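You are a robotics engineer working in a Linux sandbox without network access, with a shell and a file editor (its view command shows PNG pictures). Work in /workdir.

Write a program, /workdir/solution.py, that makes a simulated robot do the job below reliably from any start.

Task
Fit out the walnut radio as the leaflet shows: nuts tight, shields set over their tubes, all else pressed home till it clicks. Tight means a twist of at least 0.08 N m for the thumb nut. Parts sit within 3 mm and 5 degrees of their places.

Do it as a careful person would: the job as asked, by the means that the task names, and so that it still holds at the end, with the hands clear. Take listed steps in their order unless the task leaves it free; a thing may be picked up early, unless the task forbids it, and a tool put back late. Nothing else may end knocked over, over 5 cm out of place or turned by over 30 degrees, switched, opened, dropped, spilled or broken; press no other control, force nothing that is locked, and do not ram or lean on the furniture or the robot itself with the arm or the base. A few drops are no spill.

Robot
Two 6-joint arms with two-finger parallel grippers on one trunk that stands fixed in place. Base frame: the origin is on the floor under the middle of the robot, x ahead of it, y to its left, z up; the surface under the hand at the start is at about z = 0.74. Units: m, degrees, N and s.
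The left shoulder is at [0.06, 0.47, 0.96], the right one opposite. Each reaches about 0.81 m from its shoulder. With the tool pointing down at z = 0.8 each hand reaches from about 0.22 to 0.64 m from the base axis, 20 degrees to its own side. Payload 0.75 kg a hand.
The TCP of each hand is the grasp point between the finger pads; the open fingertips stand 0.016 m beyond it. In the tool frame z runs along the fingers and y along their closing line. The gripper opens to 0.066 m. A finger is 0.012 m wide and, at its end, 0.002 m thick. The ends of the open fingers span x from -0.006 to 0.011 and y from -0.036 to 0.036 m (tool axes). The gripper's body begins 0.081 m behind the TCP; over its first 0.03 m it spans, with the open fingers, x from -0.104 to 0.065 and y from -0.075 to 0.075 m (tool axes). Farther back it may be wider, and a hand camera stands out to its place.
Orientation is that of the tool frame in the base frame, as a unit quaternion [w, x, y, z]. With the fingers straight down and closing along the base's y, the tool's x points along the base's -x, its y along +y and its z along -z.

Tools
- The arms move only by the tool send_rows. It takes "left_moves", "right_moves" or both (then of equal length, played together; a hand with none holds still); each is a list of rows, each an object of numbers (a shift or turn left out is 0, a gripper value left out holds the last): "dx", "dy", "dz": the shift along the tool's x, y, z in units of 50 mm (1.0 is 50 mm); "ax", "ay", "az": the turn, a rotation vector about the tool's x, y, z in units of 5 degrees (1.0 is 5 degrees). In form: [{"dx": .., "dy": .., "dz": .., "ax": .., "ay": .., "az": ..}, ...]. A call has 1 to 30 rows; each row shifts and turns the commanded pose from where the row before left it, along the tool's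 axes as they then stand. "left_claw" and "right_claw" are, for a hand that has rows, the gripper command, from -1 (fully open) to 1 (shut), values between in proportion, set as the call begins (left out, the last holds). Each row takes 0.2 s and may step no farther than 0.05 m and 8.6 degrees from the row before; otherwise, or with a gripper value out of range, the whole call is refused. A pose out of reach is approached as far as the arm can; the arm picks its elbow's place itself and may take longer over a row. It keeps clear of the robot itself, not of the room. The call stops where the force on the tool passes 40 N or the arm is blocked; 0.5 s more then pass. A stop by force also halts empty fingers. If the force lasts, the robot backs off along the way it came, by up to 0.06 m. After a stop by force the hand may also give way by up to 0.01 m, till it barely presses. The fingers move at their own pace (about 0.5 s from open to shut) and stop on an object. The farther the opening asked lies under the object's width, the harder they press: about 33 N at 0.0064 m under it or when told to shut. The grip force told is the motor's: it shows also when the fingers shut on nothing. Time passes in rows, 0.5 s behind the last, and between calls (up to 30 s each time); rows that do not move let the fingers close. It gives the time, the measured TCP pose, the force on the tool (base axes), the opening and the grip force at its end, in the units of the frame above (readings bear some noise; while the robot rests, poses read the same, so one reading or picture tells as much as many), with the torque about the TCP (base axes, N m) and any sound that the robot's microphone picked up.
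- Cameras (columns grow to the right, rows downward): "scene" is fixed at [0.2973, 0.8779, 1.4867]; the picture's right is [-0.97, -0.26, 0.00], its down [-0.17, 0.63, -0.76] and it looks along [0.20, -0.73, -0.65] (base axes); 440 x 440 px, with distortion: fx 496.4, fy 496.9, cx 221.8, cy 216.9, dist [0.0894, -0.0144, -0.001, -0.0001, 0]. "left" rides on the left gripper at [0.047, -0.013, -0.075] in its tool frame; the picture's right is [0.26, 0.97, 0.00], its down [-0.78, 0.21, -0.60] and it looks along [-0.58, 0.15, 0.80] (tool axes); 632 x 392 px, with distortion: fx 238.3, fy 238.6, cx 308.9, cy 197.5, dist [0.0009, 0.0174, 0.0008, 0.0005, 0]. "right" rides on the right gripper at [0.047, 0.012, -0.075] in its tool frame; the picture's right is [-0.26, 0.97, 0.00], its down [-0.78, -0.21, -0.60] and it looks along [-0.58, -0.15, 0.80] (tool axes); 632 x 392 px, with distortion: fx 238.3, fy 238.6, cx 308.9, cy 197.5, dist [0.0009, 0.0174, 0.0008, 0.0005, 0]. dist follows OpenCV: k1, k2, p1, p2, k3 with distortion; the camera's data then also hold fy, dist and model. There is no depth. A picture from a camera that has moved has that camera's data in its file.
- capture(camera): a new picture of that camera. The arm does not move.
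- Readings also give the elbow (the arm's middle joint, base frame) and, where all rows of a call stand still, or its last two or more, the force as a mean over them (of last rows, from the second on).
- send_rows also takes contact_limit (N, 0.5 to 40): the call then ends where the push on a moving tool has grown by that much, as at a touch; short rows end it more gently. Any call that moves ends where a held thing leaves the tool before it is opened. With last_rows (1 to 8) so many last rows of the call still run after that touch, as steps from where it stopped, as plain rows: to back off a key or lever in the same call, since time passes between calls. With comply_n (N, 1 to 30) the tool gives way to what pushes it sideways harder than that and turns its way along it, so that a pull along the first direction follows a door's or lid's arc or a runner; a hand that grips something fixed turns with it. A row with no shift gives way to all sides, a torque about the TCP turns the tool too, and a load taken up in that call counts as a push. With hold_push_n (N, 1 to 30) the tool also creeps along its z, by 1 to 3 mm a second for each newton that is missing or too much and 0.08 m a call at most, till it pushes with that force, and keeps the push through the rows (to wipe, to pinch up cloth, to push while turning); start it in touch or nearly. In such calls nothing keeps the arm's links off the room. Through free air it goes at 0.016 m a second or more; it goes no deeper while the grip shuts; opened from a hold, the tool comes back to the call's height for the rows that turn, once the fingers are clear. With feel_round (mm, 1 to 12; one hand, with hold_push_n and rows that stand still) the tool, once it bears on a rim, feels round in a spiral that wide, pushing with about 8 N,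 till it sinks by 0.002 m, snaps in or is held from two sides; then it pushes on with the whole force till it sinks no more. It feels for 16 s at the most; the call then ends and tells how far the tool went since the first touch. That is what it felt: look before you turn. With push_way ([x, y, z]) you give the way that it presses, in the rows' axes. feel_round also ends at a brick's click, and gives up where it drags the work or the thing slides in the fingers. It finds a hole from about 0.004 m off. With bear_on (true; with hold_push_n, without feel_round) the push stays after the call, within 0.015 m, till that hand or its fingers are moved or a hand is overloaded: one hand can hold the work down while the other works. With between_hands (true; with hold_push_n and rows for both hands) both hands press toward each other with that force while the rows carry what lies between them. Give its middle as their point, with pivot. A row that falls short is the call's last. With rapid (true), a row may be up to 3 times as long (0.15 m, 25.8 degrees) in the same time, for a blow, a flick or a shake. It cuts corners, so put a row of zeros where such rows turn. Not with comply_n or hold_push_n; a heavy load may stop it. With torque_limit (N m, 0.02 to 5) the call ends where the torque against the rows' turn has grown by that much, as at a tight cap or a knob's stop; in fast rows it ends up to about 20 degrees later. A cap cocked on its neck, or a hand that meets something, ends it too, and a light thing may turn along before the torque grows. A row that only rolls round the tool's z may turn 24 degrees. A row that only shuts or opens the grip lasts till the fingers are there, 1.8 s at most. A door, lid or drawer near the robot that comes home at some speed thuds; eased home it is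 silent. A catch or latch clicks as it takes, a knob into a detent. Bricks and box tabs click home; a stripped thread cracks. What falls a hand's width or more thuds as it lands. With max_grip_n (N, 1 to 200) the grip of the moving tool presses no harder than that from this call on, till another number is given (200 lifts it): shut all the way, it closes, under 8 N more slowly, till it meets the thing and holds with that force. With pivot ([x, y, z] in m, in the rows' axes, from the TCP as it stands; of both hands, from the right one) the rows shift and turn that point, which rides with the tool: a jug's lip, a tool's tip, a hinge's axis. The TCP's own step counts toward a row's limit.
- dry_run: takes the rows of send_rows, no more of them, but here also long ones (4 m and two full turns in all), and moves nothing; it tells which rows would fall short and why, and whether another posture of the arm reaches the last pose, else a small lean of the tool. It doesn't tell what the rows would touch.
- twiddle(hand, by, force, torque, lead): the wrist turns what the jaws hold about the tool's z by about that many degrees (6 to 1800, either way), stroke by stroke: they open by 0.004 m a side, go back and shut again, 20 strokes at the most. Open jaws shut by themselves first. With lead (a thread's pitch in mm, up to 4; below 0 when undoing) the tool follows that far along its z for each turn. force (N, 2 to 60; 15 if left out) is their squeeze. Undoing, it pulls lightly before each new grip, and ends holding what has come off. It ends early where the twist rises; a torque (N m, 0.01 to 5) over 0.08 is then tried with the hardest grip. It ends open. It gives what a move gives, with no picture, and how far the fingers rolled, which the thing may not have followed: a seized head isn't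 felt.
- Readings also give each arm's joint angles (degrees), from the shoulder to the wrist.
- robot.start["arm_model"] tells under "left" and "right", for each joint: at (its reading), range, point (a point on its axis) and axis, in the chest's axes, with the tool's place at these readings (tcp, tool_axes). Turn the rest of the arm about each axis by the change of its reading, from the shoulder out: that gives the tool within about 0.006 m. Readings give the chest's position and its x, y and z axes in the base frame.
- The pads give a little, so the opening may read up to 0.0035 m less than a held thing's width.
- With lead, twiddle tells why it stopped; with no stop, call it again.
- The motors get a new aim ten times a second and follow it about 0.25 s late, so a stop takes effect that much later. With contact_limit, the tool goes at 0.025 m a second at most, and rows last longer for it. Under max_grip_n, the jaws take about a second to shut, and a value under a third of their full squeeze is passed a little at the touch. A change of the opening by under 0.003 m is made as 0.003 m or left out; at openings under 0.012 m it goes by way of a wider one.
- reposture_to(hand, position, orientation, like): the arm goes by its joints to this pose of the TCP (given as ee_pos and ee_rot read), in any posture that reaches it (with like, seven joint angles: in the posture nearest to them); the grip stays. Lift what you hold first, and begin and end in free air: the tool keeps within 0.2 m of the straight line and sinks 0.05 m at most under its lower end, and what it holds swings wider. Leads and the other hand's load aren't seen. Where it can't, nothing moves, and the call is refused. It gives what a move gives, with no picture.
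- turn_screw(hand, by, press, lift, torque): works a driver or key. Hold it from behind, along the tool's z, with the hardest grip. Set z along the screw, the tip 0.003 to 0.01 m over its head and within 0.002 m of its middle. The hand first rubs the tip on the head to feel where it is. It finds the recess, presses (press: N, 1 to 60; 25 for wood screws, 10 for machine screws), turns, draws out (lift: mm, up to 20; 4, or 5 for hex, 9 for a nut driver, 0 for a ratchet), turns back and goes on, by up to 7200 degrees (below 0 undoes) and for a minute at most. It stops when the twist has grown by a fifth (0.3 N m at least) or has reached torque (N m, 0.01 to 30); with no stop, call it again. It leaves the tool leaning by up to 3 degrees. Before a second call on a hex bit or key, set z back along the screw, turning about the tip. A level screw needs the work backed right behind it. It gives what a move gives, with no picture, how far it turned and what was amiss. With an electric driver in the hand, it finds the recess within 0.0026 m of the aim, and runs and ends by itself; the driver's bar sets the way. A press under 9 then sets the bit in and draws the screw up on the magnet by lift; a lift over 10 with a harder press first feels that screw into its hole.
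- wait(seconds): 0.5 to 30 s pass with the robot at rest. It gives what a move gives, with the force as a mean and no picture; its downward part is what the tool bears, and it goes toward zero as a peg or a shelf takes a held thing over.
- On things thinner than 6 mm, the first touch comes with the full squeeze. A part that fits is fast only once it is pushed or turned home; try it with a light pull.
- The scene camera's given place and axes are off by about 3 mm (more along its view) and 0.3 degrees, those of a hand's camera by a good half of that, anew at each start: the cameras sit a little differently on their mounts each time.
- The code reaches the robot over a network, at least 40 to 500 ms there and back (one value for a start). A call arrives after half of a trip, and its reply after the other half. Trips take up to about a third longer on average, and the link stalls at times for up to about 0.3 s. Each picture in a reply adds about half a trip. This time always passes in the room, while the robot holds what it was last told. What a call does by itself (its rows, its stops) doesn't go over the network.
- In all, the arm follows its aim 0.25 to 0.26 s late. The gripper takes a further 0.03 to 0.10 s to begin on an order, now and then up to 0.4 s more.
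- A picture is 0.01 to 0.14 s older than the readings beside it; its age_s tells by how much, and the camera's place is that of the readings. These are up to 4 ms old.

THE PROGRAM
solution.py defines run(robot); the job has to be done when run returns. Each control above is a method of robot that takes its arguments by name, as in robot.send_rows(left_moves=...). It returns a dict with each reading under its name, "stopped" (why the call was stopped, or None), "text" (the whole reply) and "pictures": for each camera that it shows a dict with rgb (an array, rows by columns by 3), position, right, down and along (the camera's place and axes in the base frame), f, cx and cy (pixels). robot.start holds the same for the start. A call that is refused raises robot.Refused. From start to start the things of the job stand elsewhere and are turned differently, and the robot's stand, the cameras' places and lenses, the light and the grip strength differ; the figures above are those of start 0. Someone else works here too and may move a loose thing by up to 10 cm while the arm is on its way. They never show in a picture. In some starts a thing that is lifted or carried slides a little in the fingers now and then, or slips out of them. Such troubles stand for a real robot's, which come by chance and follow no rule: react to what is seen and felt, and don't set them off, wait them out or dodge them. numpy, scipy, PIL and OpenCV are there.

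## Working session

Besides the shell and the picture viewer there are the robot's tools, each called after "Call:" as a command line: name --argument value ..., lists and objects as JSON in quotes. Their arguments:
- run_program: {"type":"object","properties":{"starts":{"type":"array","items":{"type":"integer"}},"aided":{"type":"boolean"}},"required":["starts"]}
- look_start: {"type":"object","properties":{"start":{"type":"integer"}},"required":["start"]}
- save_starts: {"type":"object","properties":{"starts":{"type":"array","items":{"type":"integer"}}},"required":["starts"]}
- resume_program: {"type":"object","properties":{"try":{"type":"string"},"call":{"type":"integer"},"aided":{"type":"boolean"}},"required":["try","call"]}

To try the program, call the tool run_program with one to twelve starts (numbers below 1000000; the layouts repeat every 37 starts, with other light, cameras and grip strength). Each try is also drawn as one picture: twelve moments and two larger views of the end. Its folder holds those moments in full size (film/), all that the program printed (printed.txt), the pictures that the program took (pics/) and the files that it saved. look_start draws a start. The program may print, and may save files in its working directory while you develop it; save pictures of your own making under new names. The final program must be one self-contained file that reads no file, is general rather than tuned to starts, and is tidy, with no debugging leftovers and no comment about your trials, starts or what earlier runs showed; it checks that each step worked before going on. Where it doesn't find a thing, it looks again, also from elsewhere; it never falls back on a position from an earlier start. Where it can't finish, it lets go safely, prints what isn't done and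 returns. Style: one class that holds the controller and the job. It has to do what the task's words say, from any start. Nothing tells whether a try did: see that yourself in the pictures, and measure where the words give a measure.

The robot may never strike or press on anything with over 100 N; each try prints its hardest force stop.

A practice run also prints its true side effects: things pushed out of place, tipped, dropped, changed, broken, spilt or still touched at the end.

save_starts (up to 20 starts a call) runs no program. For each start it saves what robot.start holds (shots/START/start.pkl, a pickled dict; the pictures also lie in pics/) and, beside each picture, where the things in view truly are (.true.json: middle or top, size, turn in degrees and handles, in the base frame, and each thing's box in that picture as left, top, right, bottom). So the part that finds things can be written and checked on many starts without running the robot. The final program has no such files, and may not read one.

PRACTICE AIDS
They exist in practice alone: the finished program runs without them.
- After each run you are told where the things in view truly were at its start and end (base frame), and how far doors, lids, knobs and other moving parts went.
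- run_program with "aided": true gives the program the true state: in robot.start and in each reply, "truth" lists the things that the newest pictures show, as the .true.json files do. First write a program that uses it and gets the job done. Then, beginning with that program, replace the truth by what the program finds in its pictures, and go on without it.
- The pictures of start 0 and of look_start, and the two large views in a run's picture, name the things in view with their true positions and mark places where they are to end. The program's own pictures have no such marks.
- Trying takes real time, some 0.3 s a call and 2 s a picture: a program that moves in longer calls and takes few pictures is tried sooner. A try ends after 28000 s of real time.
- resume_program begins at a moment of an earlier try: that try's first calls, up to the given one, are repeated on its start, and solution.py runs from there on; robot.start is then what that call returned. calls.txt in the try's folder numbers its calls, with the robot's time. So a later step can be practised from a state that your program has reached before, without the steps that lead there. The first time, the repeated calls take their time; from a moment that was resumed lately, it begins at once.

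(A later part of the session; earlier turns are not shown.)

```bash
cd /workdir; cat src/c_vis.py src/c_wshape.py src/c_xkinds.py
```

```text
# ---------------------------------------------------------------- pictures and edges

def pixels(view, points):
    """Where points given in the camera's frame lie in its picture."""
    depth = np.maximum(points[..., 2], 4 * MM)
    x, y = np.clip(points[..., 0] / depth, -9, 9), np.clip(points[..., 1] / depth, -9, 9)
    k1, k2, p1, p2 = view.dist[:4]
    r2 = np.minimum(x * x + y * y, 2.6)
    gain = 1 + k1 * r2 + k2 * r2 * r2 + 2 * p1 * y + 2 * p2 * x
    return np.stack([x * gain + p2 * r2, y * gain + p1 * r2], -1) * view.focal + view.centre


def sample(image, spots, how=cv2.INTER_CUBIC):
    flat = spots.reshape(-1, 2).astype(np.float32)
    grid = np.resize(flat, (len(flat) // 1000 + 1, 1000, 2))
    values = cv2.remap(image, grid, None, how, borderMode=cv2.BORDER_REPLICATE)
    return values.reshape(-1, *image.shape[2:])[:len(flat)].reshape(spots.shape[:-1] + image.shape[2:])


def in_sight(view, points, cover):
    """Which points (camera frame) lie inside the picture and outside the covered pixels."""
    spots = pixels(view, points)
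    inside = (points[..., 2] > 0.02) & (spots > 3).all(-1) & (spots < np.array(cover.shape[::-1]) - 4).all(-1)
    return inside & (sample(cover, spots, cv2.INTER_NEAREST) == 0)


def paint_hull(view, cover, points, margin):
    """Covers the outline of a convex body given in the camera's frame."""
    if points[:, 2].max() > 0.01:
        hull = cv2.convexHull(np.round(pixels(view, points)).astype(np.int32))
        cv2.fillConvexPoly(cover, hull, 1)
        cv2.polylines(cover, [hull], True, 1, 2 * margin)


def edge_set(points, tangents, outward, weights=GREY, mode=CONTRAST):
    """One row for each edge point: place, direction, outward side, colour weights, mode."""
    count = len(points)
    return np.hstack([np.broadcast_to(column, (count, 3)) for column in (points, tangents, outward, weights)]
                     + [np.full((count, 1), mode)])


def ring(centre, radius, count, weights=GREY, mode=CONTRAST):
    """The edge points of a level circle given in mm."""
    angles = np.arange(count) * 2 * np.pi / count
    outward = np.c_[np.cos(angles), np.sin(angles), np.zeros(count)]
    return edge_set((np.array(centre) + radius * outward) * MM, np.cross(UP, outward), outward, weights, mode)


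def find_edges(view, frame, edges, reach):
    """Looks across each edge for its place in the picture; frame takes the model to the camera."""
    here = carry(frame, edges[:, :3])
    spots = pixels(view, here)
    along = unit(pixels(view, here + 1e-4 * edges[:, 3:6] @ frame[:3, :3].T) - spots)
    across = along[:, ::-1] * [-1, 1]
    side = ((pixels(view, here + 1e-4 * edges[:, 6:9] @ frame[:3, :3].T) - spots) * across).sum(1)
    across *= np.where(side < 0, -1, 1)[:, None]
    offsets = np.arange(-reach - 2.5, reach + 2.6, 0.5)
    line = spots[:, None] + offsets[:, None] * across[:, None]
    colour = sum(sample(view.image, line + k * along[:, None]) for k in (-1, 0, 1)) / 3
    level = (colour * edges[:, None, 9:12]).sum(2)
    strength = np.choose(edges[:, 12:].astype(int), [
        level[:, 3:-5] - level[:, 5:-3],
        level[:, 4:-4] - (level[:, :-8] + level[:, 8:]) / 2,
        np.sqrt(((colour[:, 3:-5] - colour[:, 5:-3]) ** 2).mean(2))])
    offsets = offsets[5:-5]
    before, middle, after = strength[:, :-2], strength[:, 1:-1], strength[:, 2:]
    peaks = np.where((middle >= before) & (middle > after) & (middle > 3), middle, 0)
    best = np.arange(len(edges)), (np.sqrt(peaks) * np.exp(-0.5 * (offsets / reach) ** 2)).argmax(1)
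    bend = np.minimum(before[best] - 2 * middle[best] + after[best], -1e-6)
    offset = offsets[best[1]] + 0.25 * np.clip((before[best] - after[best]) / bend, -2, 2)
    return spots + offset[:, None] * across, across, np.minimum(peaks[best] / 15, 1)


def fit_edges(view, prior, spread, outline, cover, reaches, start=None):
    """Fits a model's pose in the camera's frame to the picture's edges, under a Gaussian prior.

    outline gives the edges that can be seen from an eye in the model's frame. The result's
    share is the part of those edges that was found where the fitted pose puts them.
    """
    frame = prior if start is None else start
    stiffness = np.linalg.inv(spread)
    for reach in reaches:
        edges = outline(inverse(frame)[:3, 3])
        edges = edges[in_sight(view, carry(frame, edges[:, :3]), cover)]
        if len(edges) < 15:
            return Record(frame=prior, spread=spread, share=0.0, count=0)
        found, across, trust = find_edges(view, frame, edges, reach)
        for _ in range(3):
            here = carry(frame, edges[:, :3])
            miss = ((pixels(view, here) - found) * across).sum(1)
            slope = across * view.focal / here[:, 2:]
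            slope = np.c_[slope, -(slope * here[:, :2]).sum(1) / here[:, 2]] @ frame[:3, :3]
            jacobian = np.c_[slope, np.cross(edges[:, :3], slope)]
            weight = trust / (1 + (4 * miss / reach) ** 2) / max(0.7, reach / 4) ** 2
            information = jacobian.T @ (jacobian * weight[:, None]) + stiffness
            pull = jacobian.T @ (weight * miss) + stiffness @ twist_between(prior, frame)
            frame = nudged(frame, -np.linalg.solve(information, pull))
    hits = (np.abs(miss) < 0.8) & (trust > 0)
    return Record(frame=frame, spread=np.linalg.inv(information), share=hits.mean(), count=hits.sum())


def edge_field(image):
    """For each pixel, the direction of the edge there as a vector of twice its angle, 0 to 1 long."""
    level = np.log(image + 15)
    gx, gy = (cv2.Sobel(level, cv2.CV_32F, dx, 1 - dx, scale=1 / 8) for dx in (1, 0))
    xx, xy, yy = ((a * b).sum(2) for a, b in ((gx, gx), (gx, gy), (gy, gy)))
    return cv2.GaussianBlur(np.dstack([xx - yy, 2 * xy]) / (xx + yy + 0.04 ** 2)[..., None], (0, 0), 0.8)


def masked_field(view, cover):
    """A picture's edge field and, third, whether a pixel is in sight."""
    seen = np.pad(1 - cover[2:-2, 2:-2], 2).astype(np.float32)[..., None]
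    return np.dstack([view.field * seen, seen])


def match_edges(view, field, frame, edges, shifts):
    """For each shift (camera axes) of a model: how well its edges lie along the picture's, summed,
    and how many of them are in sight."""
    here = carry(frame, edges[:, :3])
    x, y = unit(pixels(view, here + 1e-4 * edges[:, 3:6] @ frame[:3, :3].T) - pixels(view, here)).T
    found = sample(field, pixels(view, (here + shifts[:, None]).astype(np.float32)), cv2.INTER_LINEAR)
    return found[..., 0] @ (y * y - x * x) - found[..., 1] @ (2 * x * y), found[..., 2].sum(1)


def finger_model(opening):
    edges = []
    for side in ((1, 1, 1), (1, -1, 1)):
        for start, end, outward, count in FINGER_EDGES:
            points = np.linspace(start, end, count) * MM + (0, opening / 2, 0)
            edges.append(edge_set(points * side, unit(points[-1] - points[0]) * side, np.multiply(outward, side), -GREY, STEP))
    return np.vstack(edges)


def panel_model():
    """The edges on the radio's panel, and its cups as (x, y, inner radius, outer radius, height)."""
    edges = [ring((*at, 0), 29.7, 60, GREY, RIDGE) for at in DIAL_SHAFTS]
    edges += [ring((*at, 0), 16.66, 40, GREY, RIDGE) for at in KNOB_SHAFTS]
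    edges += [ring((*at, 7.1), 7.05, 24, GREY, STEP) for at in STUDS]
    edges += [ring((*at, 0), 28.25, 60, GREY, STEP) for at in TUBE_SOCKETS[:2]]
    for at in TUBE_SOCKETS[2:]:
        edges += [ring((*at, 15.3), 19.3, 40, GREY, STEP), ring((*at, 15.3), 14.7, 40, -GREY, STEP)]
    for name, at in COIL_CUPS.items():
        edges += [ring((*at, 0), 27.3, 60, TINTS[name], STEP), ring((*at, 0), 20.6, 40, -TINTS[name], STEP),
                  ring((*at, 0), 16.8, 40, TINTS[name], STEP), ring((*at, 10.8), 16.7, 40, TINTS[name], STEP)]
    edges += [ring((*DRIVER_CUP, 9.1), 27.9, 60, 2 * GREY, STEP), ring((*DRIVER_CUP, 9.1), 24.4, 60, -2 * GREY, STEP)]
    for x, weights in ((PANEL_FRONT, WOOD), (PANEL_BACK, -GREY)):
        edges.append(edge_set(np.linspace((x, -150, 0), (x, 150, 0), 50) * MM, (0, 1, 0), (x, 0, 0), weights, STEP))
    for y in (-PANEL_SIDE, PANEL_SIDE):
        edges.append(edge_set(np.linspace((-100, y, 0), (100, y, 0), 40) * MM, (1, 0, 0), (0, y, 0), WOOD, STEP))
    edges = np.vstack(edges)
    edges[:, 6:9] = unit(edges[:, 6:9])
    cups = [(*at, 15.4, 20.3, 15.1) for at in TUBE_SOCKETS] + [(*at, 17.1, 20.3, 10.6) for at in COIL_CUPS.values()]
    return edges, np.array(cups + [(*DRIVER_CUP, 24.4, 27.9, 8.8)]) * MM


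def behind_cups(points, eye, cups):
    """Which points the cups' walls hide from the eye."""
    way = (eye - points)[:, None]
    start = points[:, None, :2] - cups[:, :2]
    first = np.clip((MM - points[:, None, 2]) / way[..., 2], 0, 1)
    last = np.clip((cups[:, 4] - points[:, None, 2]) / way[..., 2], 0, 1)
    nearest = np.clip(-(start * way[..., :2]).sum(2) / (way[..., :2] ** 2).sum(2), first, last)
    radii = [np.linalg.norm(start + t[..., None] * way[..., :2], axis=2) for t in (nearest, first, last)]
    return ((last > first + 1e-6) & (radii[0] < cups[:, 3]) & (np.maximum(radii[1], radii[2]) > cups[:, 2])).any(1)


def panel_pattern(yaw, pitch):
    """The panel's colours as seen from straight above, one pixel to each pitch (mm); rows run along x."""
    x, y = np.mgrid[-150:151:pitch, -200:201:pitch]
    x, y = x * np.cos(yaw) + y * np.sin(yaw), y * np.cos(yaw) - x * np.sin(yaw)
    pattern = np.full(x.shape + (3,), 25, np.float32)
    pattern[(np.abs(x) > PANEL_BACK) | (np.abs(y) > PANEL_SIDE)] = 80, 60, 45
    marks = [(at, 28.7, 30.7, 110) for at in DIAL_SHAFTS] + [(at, 15.7, 17.7, 110) for at in KNOB_SHAFTS]
    marks += [(at, 0, 28, 130) for at in TUBE_SOCKETS[:2]] + [(at, 0, 7, 130) for at in STUDS]
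    for name, colour in (("red", (150, 20, 20)), ("green", (25, 90, 35)), ("yellow", (170, 120, 15))):
        marks += [(COIL_CUPS[name], 0, 16, colour), (COIL_CUPS[name], 21, 27, colour)]
    for (cx, cy), inner, outer, colour in marks:
        radius = np.hypot(x - cx, y - cy)
        pattern[(radius >= inner) & (radius < outer)] = colour
    return pattern


def blotches(image, seen):
    """The colours of a top view less their surroundings', with tint counting more than brightness."""
    level = np.log(np.maximum(image, 0) + 20)
    level = (level - 0.75 * level.mean(2, keepdims=True)) * seen[..., None]
    near, far = (cv2.GaussianBlur(level, (0, 0), size) / (cv2.GaussianBlur(seen, (0, 0), size)[..., None] + 1e-3)
                 for size in (1.5, 8))
    return ((near - far) * seen[..., None]).astype(np.float32)


# ---------------------------------------------------------------- the parts' shapes

def make_shape(stations):
    """A body swept by circles. Each station (mm) is radius, height, 1 if its rim shows as an
    edge and, for a bent body, its offset along x and its axis's lean toward x in degrees."""
    table = np.array([tuple(station) + (0,) * (5 - len(station)) for station in stations], float)
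    radius, lean = table[:, 0] * MM, table[:, 4] * DEG
    centre = np.c_[table[:, 3], np.zeros(len(table)), table[:, 1]] * MM
    axis = np.c_[np.sin(lean), np.zeros(len(table)), np.cos(lean)]
    run, flare = np.linalg.norm(np.diff(centre, axis=0), axis=1), np.diff(radius)
    normal = unit(np.c_[run, -flare])
    walls, rims = [], []
    for k in np.flatnonzero(run > 0):
        count = int(np.hypot(run[k], flare[k]) / (2 * MM)) + 1
        for t in (np.arange(count) + 0.5) / count:
            walls.append(np.r_[centre[k] + t * (centre[k + 1] - centre[k]), unit(centre[k + 1] - centre[k]),
                               radius[k] + t * flare[k], normal[k]])
    for k, faces in enumerate(zip(np.r_[[(0, -1)], normal], np.r_[normal, [(0, 1)]])):
        circle = ring((0, 0, 0), table[k, 0], int(2.5 * table[k, 0]) + 14)
        points, tangent, outward = (circle[:, c:c + 3] @ about_y(lean[k]).T for c in (0, 3, 6))
        sides = [radial * outward + axial * axis[k] for radial, axial in faces]
        rims.append(np.c_[edge_set(centre[k] + points, tangent, outward), sides[0], sides[1],
                          np.full(len(points), table[k, 2])])
    solid = run > 0
    cones = Record(start=centre[:-1][solid], axis=unit(np.diff(centre, axis=0))[solid], length=run[solid],
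                   radius=radius[:-1][solid], flare=(flare / np.maximum(run, 1e-9))[solid])
    rims = np.vstack(rims)
    middle = (rims[:, :3].min(0) + rims[:, :3].max(0)) / 2
    return Record(walls=np.array(walls), rims=rims, cones=cones, height=rims[:, 2].max(), radius=radius.max(),
                  middle=middle, span=np.linalg.norm(rims[:, :3] - middle, axis=1).max())


def gap_to(shape, points):
    """About how far points lie outside a body; below zero inside it."""
    cones = shape.cones
    height = points @ cones.axis.T - (cones.start * cones.axis).sum(1)
    squared = (points ** 2).sum(-1, keepdims=True) - 2 * points @ cones.start.T + (cones.start ** 2).sum(1)
    within = np.clip(height, 0, cones.length)
    beside = np.sqrt(np.maximum(squared - height ** 2, 0)) - cones.radius - cones.flare * within
    beside = np.where(within == height, beside / np.hypot(1, cones.flare), beside)
    return np.where((within == height), beside, np.hypot(np.maximum(beside, 0), height - within)).min(-1)


def outline_of(shape, eye):
    """The edges of a body that an eye sees: its contour and its marked rims."""
    centre, axis, (radius, radial, axial) = shape.walls[:, :3], shape.walls[:, 3:6], shape.walls[:, 6:].T
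    height = ((eye - centre) * axis).sum(1)
    toward = eye - centre - height[:, None] * axis
    cosine = (radius - axial / radial * height) / np.linalg.norm(toward, axis=1)
    edges = []
    for side in (1, -1):
        sine = side * np.sqrt(np.maximum(1 - cosine ** 2, 0))
        out = cosine[:, None] * unit(toward) + sine[:, None] * np.cross(axis, unit(toward))
        edges.append(edge_set(centre + radius[:, None] * out, radial[:, None] * axis - axial[:, None] * out,
                              radial[:, None] * out + axial[:, None] * axis)[np.abs(cosine) < 1])
    rims = shape.rims
    below, above = (((eye - rims[:, :3]) * rims[:, c:c + 3]).sum(1) > 0 for c in (13, 16))
    edges = np.vstack(edges + [rims[(below != above) | (below & (rims[:, 19] > 0)), :13]])
    steps = np.geomspace(1.5 * MM, 2.5 * shape.radius, 10)[:, None]
    rays = edges[:, None, :3] + steps * unit(eye - edges[:, :3])[:, None]
    return edges[gap_to(shape, rays).min(1) > -0.3 * MM]



def kind(stations, grip, width, entry, rest, home=0.5, clearance=0.7):
    """A sort of part (mm): where it is gripped and how wide it is there, how high above the panel
    its foot meets its place, comes to rest and sits when home, and how well it must be aimed."""
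    shape = make_shape(stations)
    return Record(shape=shape, bent=shape.middle[0] > 5 * MM, grip=grip * MM, width=width * MM, entry=entry * MM,
                  rest=rest * MM, home=home * MM, clearance=clearance * MM)


HORN_BEND = [(12.4 + 6 * t, 87.5 + 38.2 * np.sin(t * np.pi / 2), 0, 38.2 * (1 - np.cos(t * np.pi / 2)), 90 * t)
             for t in np.linspace(0, 1, 9)]
HORN_BELL = [(18.4 + 38.5 * (0.25 * t + 0.75 * t ** 3.27), 125.7, t == 1, 38.2 + 62.8 * t, 90)
             for t in np.linspace(0, 1, 8)[1:]]
KINDS = {
    "nut": kind([(9.5, 0, 1), (9.5, 14, 1), (2.6, 14, 1)], grip=8.5, width=18.8, entry=20, rest=13, home=8.4),
    "tube": kind([(14.5, 0, 1), (14.5, 30, 1), (12.8, 30, 0), (14.4, 38, 0), (16.5, 48, 0), (18.2, 58, 0), (18.9, 64, 0),
                  (18.6, 70, 1), (17.2, 75, 0), (14.8, 80, 0), (10.3, 84, 0), (3, 86.7, 0), (1.5, 90, 0)],
                 grip=62, width=36, entry=15.3, rest=2),
    "shield": kind([(23.8, 0, 1), (23.8, 95.8, 1), (20.9, 100, 1), (6.8, 100, 1)],
                   grip=78, width=47.6, entry=90, rest=0, clearance=1.5),
    "coil": kind([(15.7, 0, 1), (15.7, 17.9, 0), (16.7, 17.9, 1), (16.7, 54.5, 1), (15.7, 54.5, 0), (15.7, 57.3, 0),
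                  (17.5, 57.3, 1), (17.5, 60.9, 0), (16.5, 62, 0), (12.2, 62, 1)], grip=44, width=33.4, entry=10.8, rest=2),
    "dial": kind([(27, 0, 1), (27, 2.1, 0), (15, 9.6, 0), (15, 21.6, 1), (13.5, 23.1, 0), (6, 24, 0)],
                 grip=18, width=29, entry=12, rest=2.5, home=1),
    "knob": kind([(13.1, 0, 1), (13.1, 21.9, 1), (11.5, 23, 0), (6, 24, 0)], grip=13, width=26, entry=12, rest=2.5, home=1),
    "driver": kind([(23.9, 0, 1), (23.9, 25, 0), (22.5, 26.7, 1), (14.1, 26.7, 0), (14.1, 45.8, 0), (13.8, 46.1, 1),
                    (10.9, 46.1, 1)], grip=37, width=27.6, entry=9.1, rest=2),
    "horn": kind([(9, 0, 1), (9, 17.8, 0), (12.2, 17.8, 1), (12.2, 24, 1), (9.2, 24, 1)] + HORN_BEND + HORN_BELL,
                 grip=42, width=20.6, entry=46, rest=30.5, home=28.3),
}


def retreat(kind, tool):
    """The shift that takes the open fingers off a part: over its top, or back from under a bend."""
    return -0.05 * tool[:3, 2] if kind.bent else (kind.shape.height - kind.grip + 0.025) * UP


@lru_cache(None)
def hand_points(opening):
    """Points all over the hand in the tool frame; the first 12 lie on the fingertips."""
    tip = np.linspace(FINGER[0][:2], FINGER[0][[2, 1]] + (0, 0, -0.012), 3).reshape(-1, 3)
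    linkage = np.array([(x, y, z) for x in (-28, 28) for y in (10, 42) for z in (-81, -105)]) * MM
    pieces = [np.linspace(piece[:, None], piece[None], 6).reshape(-1, 3) for piece in FINGER + (linkage,)]
    finger = np.unique(np.round(np.vstack(pieces) / (4 * MM)), axis=0) * 4 * MM
    finger = finger[finger[:, 2] < 0]
    points = [(piece + (0, opening / 2, 0)) * (1, side, 1) for piece in (tip, finger) for side in (1, -1)]
    for low, high in HAND_BOXES:
        box = np.stack(np.meshgrid(*[np.linspace(a, b, (b - a) // 16 + 2) for a, b in zip(low, high)]), -1).reshape(-1, 3)
        points.append(box[((box == low) | (box == high)).any(1)] * MM)
    return np.vstack(points)
```

```bash
cd /workdir; cat src/d_cls.py src/f_plan.py
```

```text
class RadioFitter:
    """Controls both arms and does the job. One hand works at a time while the other is parked.

    A step that doesn't work out raises RuntimeError, and the part is then tried afresh.
    """

    def __init__(self, robot):
        self.robot = robot
        self.state = robot.start
        chest = np.array(self.state["chest position"]).round(3)
        self.shoulder = {h: chest + self.state["arm_model"][h]["point"][1] for h in HANDS}
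        self.mount = {h: pose(np.array(at) * MM, turn(np.array(by) * DEG)) for h, (at, by) in CAMERA_MOUNT.items()}
        self.joints = {h: self.read_joints(h) for h in HANDS}
        self.aim = {h: None for h in HANDS}
        self.sag = {h: SAG.copy() for h in HANDS}
        # One filter holds both arms' errors and, last, the radio's x, y and yaw.
        self.belief = np.zeros(33)
        self.doubt = np.diag(np.r_[ARM_SPREAD, ARM_SPREAD, 0, 0, 0] ** 2)
        self.panel_edges, self.cups = panel_model()
        self.hand = HANDS[0]
        self.parts = []
        self.load = None
        self.sounds = []

    # ------------------------------------------------------------ where the arms are

    def read_joints(self, hand):
        w, x, y, z = self.state[hand + "_ee_rot"]
        tool = pose(self.state[hand + "_ee_pos"], Rotation.from_quat([x, y, z, w]).as_matrix())
        return joints_for(self.shoulder[hand], tool)

    def errors(self, hand, belief=None):
        belief = self.belief if belief is None else belief
        return belief[:15] if hand == "left" else belief[15:30]

    def tool_at(self, hand, joints, belief=None):
        """Where the tool truly is at these joint readings."""
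        errors = self.errors(hand, belief)
        return shifted(forward(self.shoulder[hand], joints + errors[:6])[0], errors[6:9])

    def tool(self):
        return self.tool_at(self.hand, self.joints[self.hand])

    def lens(self, hand, belief=None):
        """The camera's true pose in the tool frame."""
        return nudged(self.mount[hand], self.errors(hand, belief)[9:])

    def readings_for(self, hand, tool):
        errors = self.errors(hand)
        return joints_for(self.shoulder[hand], shifted(tool, -errors[6:9])) - errors[:6]

    def reaches(self, hand, tool):
        joints = self.readings_for(hand, tool)
        return (joints > JOINT_LOW).all() and (joints < JOINT_HIGH).all()

    def bearing(self, hand, point):
        x, y = point[:2] - self.shoulder[hand][:2]
        return np.arctan2(y, x)

    def opening(self):
        return self.state[self.hand + "_gripper_width"]

    def radio(self, belief=None):
        x, y, yaw = (self.belief if belief is None else belief)[30:]
        return pose((x, y, PANEL), about_z(yaw))

    # ------------------------------------------------------------ moving

    def note(self, reply):
        self.state = reply
        self.joints = {h: self.read_joints(h) for h in HANDS}
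        self.sounds.append(reply.get("heard", ""))

    def resting_lead(self, joints):
        reach = UPPER_ARM * np.sin(joints[1] + ELBOW_OFFSET) + FOREARM * np.sin(joints[1] + joints[2])
        return self.sag[self.hand] + SAG_PER_REACH * reach

    def anchor(self):
        """Gives the arm its commanded pose outright, as rows can only step on from the last one."""
        joints = self.joints[self.hand]
        aim = self.aim[self.hand] = forward(self.shoulder[self.hand], joints + self.resting_lead(joints))[0]
        x, y, z, w = Rotation.from_matrix(aim[:3, :3]).as_quat().tolist()
        self.note(self.robot.reposture_to(hand=self.hand, position=aim[:3, 3].tolist(), orientation=[w, x, y, z]))

    def command(self, aims, **options):
        """Sends the commanded pose through these poses; returns why a call stopped, if one did."""
        rows, last = [], self.aim[self.hand]
        for aim in aims:
            twist = twist_between(last, aim)
            count = int(max(np.linalg.norm(twist[:3]) / 0.048, np.linalg.norm(twist[3:]) / (8.4 * DEG))) + 1
            for k in range(count):
                row = np.r_[twist[:3] @ turn(twist[3:] * k / count) / 0.05, twist[3:] / (5 * DEG)] / count
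                rows.append(dict(zip(("dx", "dy", "dz", "ax", "ay", "az"), row.tolist())))
            last = aim
        for first in range(0, len(rows), 30):
            self.note(self.robot.send_rows(**{self.hand + "_moves": rows[first:first + 30]}, **options))
            stopped = self.state["stopped"]
            if stopped:
                self.anchor()
                return stopped
        self.aim[self.hand] = last
        return None

    def follow(self, way, push=0.0, pause=0, **options):
        """Moves through these joint readings, each command leading by the joints' sag and play.

        With push (N) the commands also lead by what makes the pads bear straight down that hard.
        Without it they end in the middle of the play, so that the arm doesn't creep on.
        """
        shoulder, last = self.shoulder[self.hand], self.joints[self.hand]
        play = np.clip(joints_for(shoulder, self.aim[self.hand]) - last - self.resting_lead(last), -PLAY, PLAY)
        aims = [self.aim[self.hand]] * pause
        for joints in way:
            moving = np.abs(joints - last) > 0.04 * DEG
            play, last = np.where(moving, np.sign(joints - last) * PLAY, play), np.where(moving, joints, last)
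            tool, origins, axes = forward(shoulder, joints + self.errors(self.hand)[:6])
            load = -push * np.cross(axes, carry(tool, PAD) - origins)[:, 2] / STIFFNESS
            resting = joints + self.resting_lead(joints) + load
            aims.append(forward(shoulder, resting + play)[0])
        aims += [aims[-1]] * 2 + [forward(shoulder, resting)[0]] * (0 if push else 2)
        return self.command(aims, **options)

    def line(self, start, end, step=0.03):
        """The joint readings along a straight move of the tool."""
        twist = twist_between(start, end)
        count = int(max(np.linalg.norm(twist[:3]) / step, np.linalg.norm(twist[3:]) / (6 * DEG))) + 1
        return [self.readings_for(self.hand, nudged(start, twist * k / count)) for k in range(1, count + 1)]

    def drive(self, way, **options):
        """A move through free air. What the joints fall short by at its end is taken for sag."""
        stopped = self.follow(way, **options)
        if stopped:
            raise RuntimeError(stopped)
        self.sag[self.hand] += SAG_LEARNING * np.clip(way[-1] - self.joints[self.hand], -0.5 * DEG, 0.5 * DEG)

    def go(self, tool, step=0.03, **options):
        self.drive(self.line(self.tool(), tool, step), **options)

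    def settle(self, tool, point, across, along, tries=6):
        """Corrects the tool's pose till a point of it lies this near its goal, level and in height."""
        for _ in range(tries):
            self.go(tool, 4 * MM)
            miss = carry(self.tool(), point) - carry(tool, point)
            if np.hypot(*miss[:2]) < across and abs(miss[2]) < along:
                break

    def jaws(self, opening):
        """The option of a call that sets the fingers to this opening."""
        return {self.hand + "_claw": float(np.clip(1 - 2 * opening / FULL_OPENING, -1, 1))}

    def grip(self, opening, **options):
        self.command([self.aim[self.hand]] * 3, **self.jaws(opening), **options)

    # ------------------------------------------------------------ looking

    def look(self):
        return self.view_of(self.hand, self.robot.capture(camera=self.hand)["pictures"][self.hand], self.opening())

    def view_of(self, hand, shot, opening):
        axes = Rotation.from_matrix(np.array([shot["right"], shot["down"], shot["along"]]).T).as_matrix()
        tool = pose(shot["position"], axes) @ inverse(self.mount[hand])
        view = Record(hand=hand, joints=joints_for(self.shoulder[hand], tool), opening=opening,
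                      image=cv2.GaussianBlur(shot["rgb"].astype(np.float32), (0, 0), 0.6),
                      focal=np.array([shot["f"], shot["fy"]]), centre=np.array([shot["cx"], shot["cy"]]),
                      dist=np.array(shot["dist"]), fingers=np.zeros(shot["rgb"].shape[:2], np.uint8))
        view.field = edge_field(view.image)
        for piece in FINGER:
            for side in (1, -1):
                corners = (piece + (0, opening / 2, 0)) * (1, side, 1)
                paint_hull(view, view.fingers, carry(inverse(self.lens(hand)), corners), 6)
        return view

    def camera(self, view, belief=None):
        return self.tool_at(view.hand, view.joints, belief) @ self.lens(view.hand, belief)

    def cover(self, view, behind=None):
        """The pixels taken up by the fingers and the known parts, or by those in front of one part."""
        cover, to_camera = view.fingers.copy(), inverse(self.camera(view))
        frames = [to_camera @ (self.tool_at(view.hand, view.joints) @ part.held if part is self.load else part.frame)
                  for part in self.parts]
        ranges = [np.linalg.norm(carry(frame, (0, 0, part.kind.grip))) for part, frame in zip(self.parts, frames)]
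        limit = min([np.inf] + [r for part, r in zip(self.parts, ranges) if part is behind])
        for part, frame, distance in zip(self.parts, frames, ranges):
            if distance < limit:
                paint_hull(view, cover, carry(frame, part.kind.shape.rims[::3, :3]), 2)
        return cover

    def learn(self, view, place, outline, cover, reaches, least, start=None):
        """Fits a model whose pose in the camera's frame follows from the filter's state. If the
        share of its edges that was found is at least this, the filter learns from it."""
        prior = place(self.belief)
        slopes = np.array([twist_between(prior, place(self.belief + step)) for step in np.eye(33) * 1e-5]).T / 1e-5
        jitter = np.array([twist_between(prior, pose(s[:3], turn(s[3:])) @ prior) for s in np.diag(VIEW_SPREAD)])
        spread = slopes @ self.doubt @ slopes.T + jitter.T @ jitter
        fit = fit_edges(view, prior, spread, outline, cover, reaches, start)
        fit.good = fit.share > least and fit.count > 40
        if fit.good:
            gain = self.doubt @ slopes.T @ np.linalg.inv(spread)
            self.belief = self.belief + gain @ twist_between(prior, fit.frame)
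            self.doubt = self.doubt - gain @ (spread - fit.spread) @ gain.T
        return fit

    def learn_panel(self, view, reaches=(5, 3, 2), start=None):
        def outline(eye):
            return self.panel_edges[~behind_cups(self.panel_edges[:, :3], eye, self.cups)]

        return self.learn(view, lambda belief: inverse(self.camera(view, belief)) @ self.radio(belief),
                          outline, self.cover(view), reaches, 0.55, start)

    def learn_fingers(self, view):
        return self.learn(view, lambda belief: inverse(self.lens(view.hand, belief)), lambda eye: finger_model(view.opening),
                          np.zeros_like(view.fingers), (12, 10, 6, 4, 3, 2), 0.8)

    def spot_radio(self, view):
        """Searches a picture for the panel's pattern; returns its x, y and yaw."""
        pitch = 2
        x, y = np.mgrid[150:951:pitch, -500:601:pitch]
        points = carry(inverse(self.camera(view)), np.stack([x * MM, y * MM, np.full(x.shape, PANEL)], -1))
        seen = in_sight(view, points, view.fingers).astype(np.float32)
        top = blotches(sample(view.image, pixels(view, points)), seen)
        best = -np.inf, None
        for yaw in np.arange(-30, 31, 2.5) * DEG:
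            pattern = panel_pattern(yaw, pitch)
            match = cv2.matchTemplate(top, blotches(pattern, np.ones(pattern.shape[:2], np.float32)), cv2.TM_CCORR)
            row, column = np.add(np.unravel_index(match.argmax(), match.shape), np.array(pattern.shape[:2]) // 2)
            if match.max() > best[0]:
                best = match.max(), np.array([x[row, column] * MM, y[row, column] * MM, yaw])
        return best[1]

    def acquire(self, view, forget):
        """Finds the panel anywhere in a picture; with forget, the radio's old place counts for nothing."""
        kept = self.belief.copy(), self.doubt.copy()
        place = self.spot_radio(view)
        if forget:
            self.belief[30:] = place
            self.doubt[30:], self.doubt[:, 30:] = 0, 0
            self.doubt[30:, 30:] = np.diag([0.03, 0.03, 10 * DEG]) ** 2
        start = inverse(self.camera(view)) @ pose((place[0], place[1], PANEL), about_z(place[2]))
        fit = self.learn_panel(view, (12, 10, 8, 6, 4, 3, 2), start)
        if not fit.good:
            self.belief, self.doubt = kept
        return fit

    def sight(self, view, part, guesses, shifts, spread):
        """Measures a part. Each guessed frame is tried with every shift (base axes); the fit then
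        keeps to the best of them within this spread, given in the part's own axes."""
        camera, cover, shape = self.camera(view), self.cover(view, part), part.kind.shape
        field = masked_field(view, cover)
        best = -np.inf, guesses[0]
        for guess in guesses:
            edges = outline_of(shape, carry(inverse(guess), camera[:3, 3]))
            fitting, seen = match_edges(view, field, inverse(camera) @ guess, edges, shifts @ camera[:3, :3])
            score = fitting / (seen + 15)
            if score.max() > best[0]:
                best = score.max(), shifted(guess, shifts[score.argmax()])
        fit = fit_edges(view, inverse(camera) @ best[1], np.diag(spread) ** 2, lambda eye: outline_of(shape, eye),
                        cover, (4, 3, 2, 2))
        fit.frame, fit.score = camera @ fit.frame, best[0]
        return fit

    # ------------------------------------------------------------ planning

    def room(self, points, but=None):
        """How far each point lies from the table, the radio and the parts."""
        local = carry(inverse(self.radio()), points)
        outside = np.c_[np.abs(local[:, :2]) - CABINET, local[:, 2]]
        gaps = np.minimum(points[:, 2] - TABLE, np.linalg.norm(np.maximum(outside, 0), axis=1) + np.minimum(outside.max(1), 0))
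        for part in self.parts:
            if part is not self.load and part is not but:
                local, shape = carry(inverse(part.frame), points), part.kind.shape
                near = np.linalg.norm(local - shape.middle, axis=1) < shape.span + 0.03
                if near.any():
                    gaps[near] = np.minimum(gaps[near], gap_to(shape, local[near]))
        return gaps

    def strain(self, hand, tool, opening, shifts=()):
        """How awkward a pose is, with the ways along these shifts from it; infinite out of reach."""
        poses = [tool] + [shifted(tool, share * shift) for shift in shifts for share in (0.5, 1)]
        if not all(self.reaches(hand, each) for each in poses):
            return np.inf
        gaps = np.min([self.room(carry(each, hand_points(round(opening, 3)))) for each in poses], 0)
        gaps[:12] += 12 * MM
        joints = self.readings_for(hand, tool) / DEG
        return ((max(0, 14 - gaps.min() / MM) / 4) ** 2 + (max(0, 60 - joints[2]) / 14) ** 2
                + (max(0, 35 - joints[4]) / 14) ** 2 + (joints[3] / 70) ** 2)

    def holding(self, hand, point, tilt, swing):
        """The tool's pose with its pads at a point, leaning by tilt and swung off the arm's plane."""
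        axes = attitude(self.bearing(hand, point) + swing, tilt)
        return pose(point - axes @ PAD, axes)

    def best_swing(self, hand, kind, foot, tilt):
        """The strain and the pose of the least awkward way to hold a part that stands on this point."""
        options = []
        for swing in np.arange(-90, 91, 15) * DEG:
            tool = self.holding(hand, foot + kind.grip * UP, tilt, swing)
            strain = self.strain(hand, tool, kind.width + 0.014, (retreat(kind, tool), (kind.entry - kind.home + 0.02) * UP))
            options.append((strain + (swing / (50 * DEG)) ** 2, tool))
        return min(options, key=lambda option: option[0])

    def plan_carry(self, hands, parts, place):
        """Picks the hand, the part and the poses that bring one of these parts to a place best."""
        kind, plans = parts[0].kind, []
        for hand in hands:
            for tilt in np.arange(0, 61, 7.5) * DEG:
                cost, put = self.best_swing(hand, kind, place, tilt)
                for part in parts if cost < np.inf else ():
                    more, take = self.best_swing(hand, kind, part.frame[:3, 3], tilt)
                    plans.append(Record(cost=cost + more + (tilt / (25 * DEG)) ** 2, hand=hand, part=part, take=take, put=put))
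        return min(plans + [Record(cost=np.inf)], key=lambda plan: plan.cost)

    def swept_points(self):
        """Points on the hand and on what it holds, in the tool frame."""
        points = hand_points(round(self.opening(), 3))[::3]
        return np.vstack([points, carry(self.load.held, self.load.kind.shape.rims[::5, :3])]) if self.load else points

    def raised(self, tool, floor):
        """The pose lifted till nothing hangs below floor, and drawn in as far as the arm needs for that."""
        lift = max(0, floor - carry(tool, self.swept_points())[:, 2].min()) * UP
        inward = -about_z(self.bearing(self.hand, tool[:3, 3]))[:, 0]
        options = [shifted(tool, lift + back * inward) for back in np.arange(0, 0.2, 0.005)]
        return next((option for option in options if self.reaches(self.hand, option)), tool)

    def travel(self, goal, **options):
        """Moves to a pose over whatever stands between, no higher than needed."""
        here, points, ways = self.tool(), self.swept_points(), []
        for floor in np.arange(0.86, 1.07, 0.025):
            up, over = self.raised(here, floor), self.raised(goal, floor)
            first, last = self.readings_for(self.hand, up), self.readings_for(self.hand, over)
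            count = int(np.abs((last - first) / (np.array([3.5, 3.5, 4, 7, 7, 7]) * DEG)).max()) + 2
            across = list(np.linspace(first, last, count)[1:])
            gap = min(self.room(carry(self.tool_at(self.hand, joints), points)).min() for joints in [first] + across)
            ways.append((gap, self.line(here, up) + across + self.line(over, goal, 0.02)))
            if gap > 0.024:
                break
        self.drive(max(ways, key=lambda way: way[0])[1], **options)

    def facing(self, position, tilt, swing=0, roll=0):
        """A pose of the working hand; angles in degrees, with y, swing and roll as for the left hand."""
        side = 1 if self.hand == "left" else -1
        position = np.multiply(position, (1, side, 1))
        axes = attitude(self.bearing(self.hand, position) + side * swing * DEG, tilt * DEG)
        return pose(position, axes @ about_z(side * roll * DEG))

    def park(self):
        self.travel(self.facing((0.33, 0.45, 1.05), 10))

    def use(self, hand):
        if hand != self.hand:
            self.park()
            self.hand = hand
```

```bash
cd /workdir; cat src/g_job.py exp/dbg.py exp/ck.py
```

```text
    # ------------------------------------------------------------ handling one part

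    def measure_standing(self, part, reach):
        """Looks for a part that stands within reach of where it is thought to be."""
        fit = self.sight(self.look(), part, [part.frame], grid((reach, MM), (reach, MM), (2 * MM, 2 * MM)),
                         [3 * MM, 3 * MM, 2 * MM, 0.3 * DEG, 0.3 * DEG, 5 * DEG if part.kind.bent else 1e-4])
        if fit.share < 0.4:
            raise RuntimeError("it isn't where it was seen")
        part.frame = fit.frame

    def measure_load(self, view, doubt=0.3, slide=6, swing=9):
        """Measures how the load sits in the fingers, within this doubt (mm and degrees) of how it sat.
        If the picture clearly says so, it is taken to have slid or swung between them."""
        part, tool, pads = self.load, self.tool_at(view.hand, view.joints), pose(PAD)
        frame, spread = tool @ part.held, np.array([MM, MM, MM, DEG, DEG, DEG if part.kind.bent else 1e-4])
        guesses = [tool @ nudged(pads, (0, 0, 0, 0, angle, 0)) @ inverse(pads) @ part.held
                   for angle in grid((swing * DEG, 3 * DEG))[:, 0]]
        firm = self.sight(view, part, [frame], grid(0, 0, 0), doubt * spread)
        loose = self.sight(view, part, guesses, grid((slide * MM, MM), 0, (slide * MM, MM)) @ tool[:3, :3].T, 2 * spread)
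        fit = loose if loose.share > firm.share + 0.15 else firm
        if fit.share > 0.35:
            part.held = inverse(tool) @ fit.frame
        return fit

    def grasp(self, part, axes):
        """Grips a standing part with the tool in these axes, looking at it twice on the way in."""
        kind, back = part.kind, retreat(part.kind, pose(rotation=axes))

        def near(distance):
            return pose(carry(part.frame, kind.grip * UP) - axes @ PAD + distance * unit(back), axes)

        self.travel(near(np.linalg.norm(back)), **self.jaws(kind.width + 0.016))
        self.measure_standing(part, 0.016)
        self.go(near(np.linalg.norm(back) - 0.017), 0.01)
        self.measure_standing(part, 0.005)
        self.go(near(4 * MM), 0.006)
        self.settle(near(0), PAD, 1.3 * MM, 1.5 * MM)
        self.grip(0, max_grip_n=200)
        if abs(self.opening() - kind.width) > 4 * MM:
            raise RuntimeError("the fingers didn't close on it")
        held = inverse(self.tool()) @ part.frame
        part.held, self.load = shifted(held, (0, -carry(held, kind.grip * UP)[1], 0)), part

    def take(self, part, axes):
        self.grasp(part, axes)
        self.go(shifted(self.tool(), 0.04 * UP), 0.008)
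        self.measure_load(self.look(), 1.5)

    def over_place(self, axes, at, height):
        """The tool's pose near these axes that holds the load upright at this height over a place."""
        held = self.load.held
        axes = turn(np.cross(axes @ held[:3, 2], UP)) @ axes
        return pose(carry(self.radio(), (*at, height)) - axes @ held[:3, 3], axes)

    def load_on_panel(self):
        return carry(inverse(self.radio()) @ self.tool(), self.load.held[:3, 3])

    def lower(self, axes, at, offset):
        """Lowers the load into its place, with a wiggle if it catches; tells whether it went in.
        Held up, the soft arm pushes outward, so the aim draws back as it passes below the rim."""
        kind = self.load.kind
        frame = about_z(self.bearing(self.hand, carry(self.radio(), (*at, 0)))) * MM

        def over(depth, angle=0.0, wiggle=0.0):
            out, aside = 1.3 * wiggle * np.cos(angle) - 0.3 * max(depth - 0.5, 0), 2.5 * wiggle * np.sin(angle)
            return shifted(self.over_place(axes, at, kind.entry), frame @ (offset[0] + out, offset[1] + aside, -depth))

        self.settle(over(-2.5), self.load.held[:3, 3], kind.clearance, 2 * MM)
        for way in ([over(depth) for depth in (-1, 0.5, 2, 3.5, 5)],
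                    [over(6.5, angle, 1) for angle in np.linspace(np.pi, 5 * np.pi, 13)] + [over(6.5)]):
            self.follow([self.readings_for(self.hand, tool) for tool in way], push=0.1)
            if self.load_on_panel()[2] < kind.entry - 3.5 * MM:
                return True
        return False

    def set_in(self, axes, at):
        """Steers the load over its place and lowers it in. If it lands on the rim, it is lifted and tried again."""
        kind = self.load.kind
        self.travel(self.over_place(axes, at, kind.entry + 0.03))
        for height in (0.014, 0.006):
            view = self.look()
            self.measure_load(view)
            self.learn_panel(view, (8, 5, 3, 2))
            self.go(self.over_place(axes, at, kind.entry + height), 0.006)
        for attempt, offset in enumerate(RETRY_OFFSETS):
            view = self.look()
            self.measure_load(view, swing=24 if attempt else 9)
            self.learn_panel(view)
            if self.lower(axes, at, offset):
                self.follow(self.line(self.tool(), self.over_place(axes, at, kind.rest), 3 * MM), push=0.3)
                return
            self.go(self.over_place(axes, at, kind.entry + 5 * MM), 4 * MM)
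        raise RuntimeError("it won't go into its place")

    def let_go(self):
        """Takes the strain off the load, opens the fingers and lifts them clear."""
        part = self.load
        self.follow([self.joints[self.hand]])
        part.frame, self.load = self.tool() @ part.held, None
        self.grip(part.kind.width + 0.012)
        self.go(shifted(self.tool(), retreat(part.kind, self.tool())), 0.008)

    def press(self):
        """Presses the load down, harder each time, till it clicks."""
        heard, goal = len(self.sounds), self.readings_for(self.hand, shifted(self.tool(), -1.5 * MM * UP))
        for push in (8, 14, 20, 26, 32):
            self.follow([goal], push=push)
            if any("snap" in sound for sound in self.sounds[heard:]):
                return True
        return False

    # ------------------------------------------------------------ turning a part in its place

    def arc(self, point, tilt, first, last):
        """The joint readings that swing the pads about the upright through a point."""
        swings = np.linspace(first, last, int(abs(last - first) / (7 * DEG)) + 2)[1:]
        return [self.readings_for(self.hand, self.holding(self.hand, point, tilt, swing)) for swing in swings]

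    def plan_stroke(self, horn, angle):
        """The tilt and the swings of the stroke that turns the horn farthest by this angle."""
        point, others, strokes = carry(horn.frame, horn.kind.grip * UP), [p for p in self.parts if p is not horn], []
        swings = np.sign(angle) * np.arange(-85, 86, 5) * DEG
        for tilt in np.arange(30, 71, 5) * DEG:
            tools = [self.holding(self.hand, point, tilt, swing) for swing in swings]
            entering = [self.strain(self.hand, tool, horn.kind.width + 0.016, [retreat(horn.kind, tool)]) for tool in tools]
            for first in np.flatnonzero(np.array(entering) < 9):
                steps = min(int(np.ceil(abs(angle) / (5 * DEG))), len(swings) - 1 - first)
                free = [self.reaches(self.hand, tool) for tool in tools[first + 1:first + 1 + steps]] + [False]
                turned = min(abs(angle), free.index(False) * 5 * DEG)
                worth = turned / DEG + 20 * (turned == abs(angle)) - 2 * entering[first]
                strokes.append((worth, tilt, swings[first], swings[first] + np.sign(angle) * turned))
        return max(strokes)[1:]

np.set_printoptions(precision=1, suppress=True, linewidth=200)
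class Dbg(RadioFitter):
    quiet = False
    def __init__(s, robot):
        s.things = {}; s.n = 0
        super().__init__(robot); s.see(robot.start)
    def p(s, *a):
        print('%4d' % s.robot.calls, *a)
    def see(s, r):
        t = r.get('truth') or []
        if isinstance(t, dict): t = t.get('things', sum([v if isinstance(v, list) else v.get('things', []) for v in t.values()], []))
        s.latest = t
        for x in t: s.things[(x['name'], tuple(np.round(x['centre'], 2)))] = x
    def look(s):
        r = s.robot.capture(camera=s.hand); shot = r['pictures'][s.hand]; s.see(r)
        view = s.view_of(s.hand, shot, s.opening()); s.n += 1; view.n = s.n
        ps = [(p.name, p.frame, getattr(p, 'held', None) if p is s.load else None) for p in s.parts]
        pickle.dump(dict(hand=s.hand, shot=shot, opening=s.opening(), belief=s.belief, doubt=s.doubt, truth=s.latest, ps=ps), open('v%03d.pkl' % s.n, 'wb'))
        return view
    def ft(s): h = s.hand; return 'F%s T%.2f w%.1f g%.0f' % (np.round(s.state[h + '_ft_force']).astype(int), s.state[h + '_wrist_torque'][2], s.opening() * 1e3, s.state[h + '_finger_force'])
    def note(s, r):
        super().note(r)
        extra = [l for l in r['text'].split('\n') if not l.startswith(('t:', 'left_', 'right_', 'chest', 'stops so far')) and 'joints allow' not in l]
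        if extra: s.p('>>', ' | '.join(extra)[:200])
    def sight(s, view, part, guesses, shifts, *a):
        r = super().sight(view, part, guesses, shifts, *a); frame = guesses[len(guesses) // 2]
        t = 'sc%.2f sh%.2f n%d d%s lean%s%s' % (r.score, r.share, r.count, (r.frame - frame)[:3, 3] * 1e3, np.degrees(r.frame[:2, 2]), ' yaw %.1f' % np.degrees(np.arctan2(r.frame[1, 0], r.frame[0, 0])) if part.kind.bent else '')
        if part is s.load and len(shifts) == 1: s.firm = t
        else: s.p(' v%d' % view.n, part.name, 'HELD %s |' % s.firm if part is s.load else '', t)
        return r
    def learn_panel(s, view, *a):
        T = inverse(s.radio()) @ s.tool_at(view.hand, view.joints); r = super().learn_panel(view, *a)
        s.p(' panel v%d' % view.n, r.good, '%.2f n%d' % (r.share, r.count), 'tool shift', (inverse(s.radio()) @ s.tool_at(view.hand, view.joints) - T)[:3, 3] * 1e3); return r
    def settle(s, tool, point, *a, **k):
        n = s.robot.calls; super().settle(tool, point, *a, **k); s.p(' settled in', s.robot.calls - n, (carry(s.tool(), point) - carry(tool, point)) * 1e3)
    def off(s, at):
        P = inverse(s.radio()) @ s.tool() @ s.load.held
        return np.r_[P[:3, 3] * 1e3 - (*np.multiply(at, 1e3), 0), np.degrees(P[:2, 2])]
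    def follow(s, way, push=0., **k):
        r = super().follow(way, push, **k)
        if push and s.load: s.p(' pushed', push, s.off(s.at), s.ft())
        return r
    def set_in(s, axes, at):
        s.at = at; super().set_in(axes, at)
    def setup(s):
        for h in HANDS[::-1]: s.hand = h; s.anchor()
        for h in HANDS[::-1]: s.hand = h; s.go(s.facing((.33, .45, 1.05), 10))
        for h in HANDS:
            s.use(h) if h != 'left' else None
            s.go(s.facing((0.40, 0.14, 1.02), 0, 25))
            r = s.acquire(s.look(), h == 'left')
            c = s.radio()[:3, 3] * (1, 1 if h == 'left' else -1, 1)
            for d, tilt, dyaw, roll in (((-.02, .03, .16), 25, 0, 0), ((-.04, -.0, .15), 20, 45, 0), ((-.0, .1, .15), 10, -25, 0), ((-.08, .06, .11), 20, 10, 0), ((-.05, .05, .18), 25, 10, 30)):
                T = s.facing(c + d, tilt, dyaw, roll)
                if s.reaches(h, T): s.travel(T); s.learn_panel(s.look(), (10, 8, 5, 3, 2))
            s.travel(s.facing((.40, .55, .95), 0, 0)); r = s.learn_fingers(s.look()); s.p('fingers', r.share, r.count, s.errors(h)[9:12] * 1e3)
    def true_parts(s, extra=()):
        s.parts = []
        for x in s.things.values():
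            k = next((k for k in KINDS if x['name'].split()[-1] == k), None)
            if k: s.parts.append(Record(name=k if k != 'coil' else x['name'], kind=KINDS[k], frame=pose((*x['centre'][:2], x['foot_top_z'][0]))))
        for k, p, yaw in extra: s.parts.append(Record(name=k, kind=KINDS[k], frame=pose(p, about_z(yaw * DEG))))
    def bring(s, name, at):
        at = np.array(at) * MM
        loose = [p for p in s.parts if p.name == name and p.frame[2, 3] < .78]
        t = time.process_time(); plan = s.plan_carry(HANDS, loose, carry(s.radio(), (*at, loose[0].kind.home)))
        s.p('PLAN', name, plan.hand, 'cost %.1f' % plan.cost, 'take', s.readings_for(plan.hand, plan.take) / DEG, 'put', s.readings_for(plan.hand, plan.put) / DEG, 'tilt %.0f' % np.degrees(np.arccos(-plan.put[2, 2])), '%.1fs' % (time.process_time() - t))
        s.use(plan.hand); s.take(plan.part, plan.take[:3, :3]); s.set_in(plan.put[:3, :3], at); s.axes = plan.put[:3, :3]
        return plan.part
    def dump(s):
        pickle.dump(dict(belief=s.belief, things=s.things), open('log.pkl', 'wb'))

import pickle, base64, time, zlib
class Count:
    def __init__(s, robot, n=0): s.r, s.calls = robot, n; s.start = robot.start; s.Refused = robot.Refused
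    def __getattr__(s, name):
        f = getattr(s.r, name)
        def g(**k):
            s.calls += 1; return f(**k)
        return g
def checkpoint(s, name):
    d = {k: v for k, v in s.__dict__.items() if k not in ('robot', 'log', 'latest', 'panel_edges', 'cups', 'shapes', 'views')}
    d['state'] = {k: v for k, v in s.state.items() if k != 'pictures'}
    pickle.dump((s.robot.calls, d), open('ck_%s.pkl' % name, 'wb')); print('CK', name, s.robot.calls)
def begin(cls, robot):
    if not CK: return cls(Count(robot))
    n, d, start = pickle.loads(zlib.decompress(base64.b64decode(CK)))
    c = Count(robot, n); c.start = start; s = cls(c); s.__dict__.update(d)
    for p in s.parts: p.kind = KINDS[p.name.split()[-1]]
    return s
```

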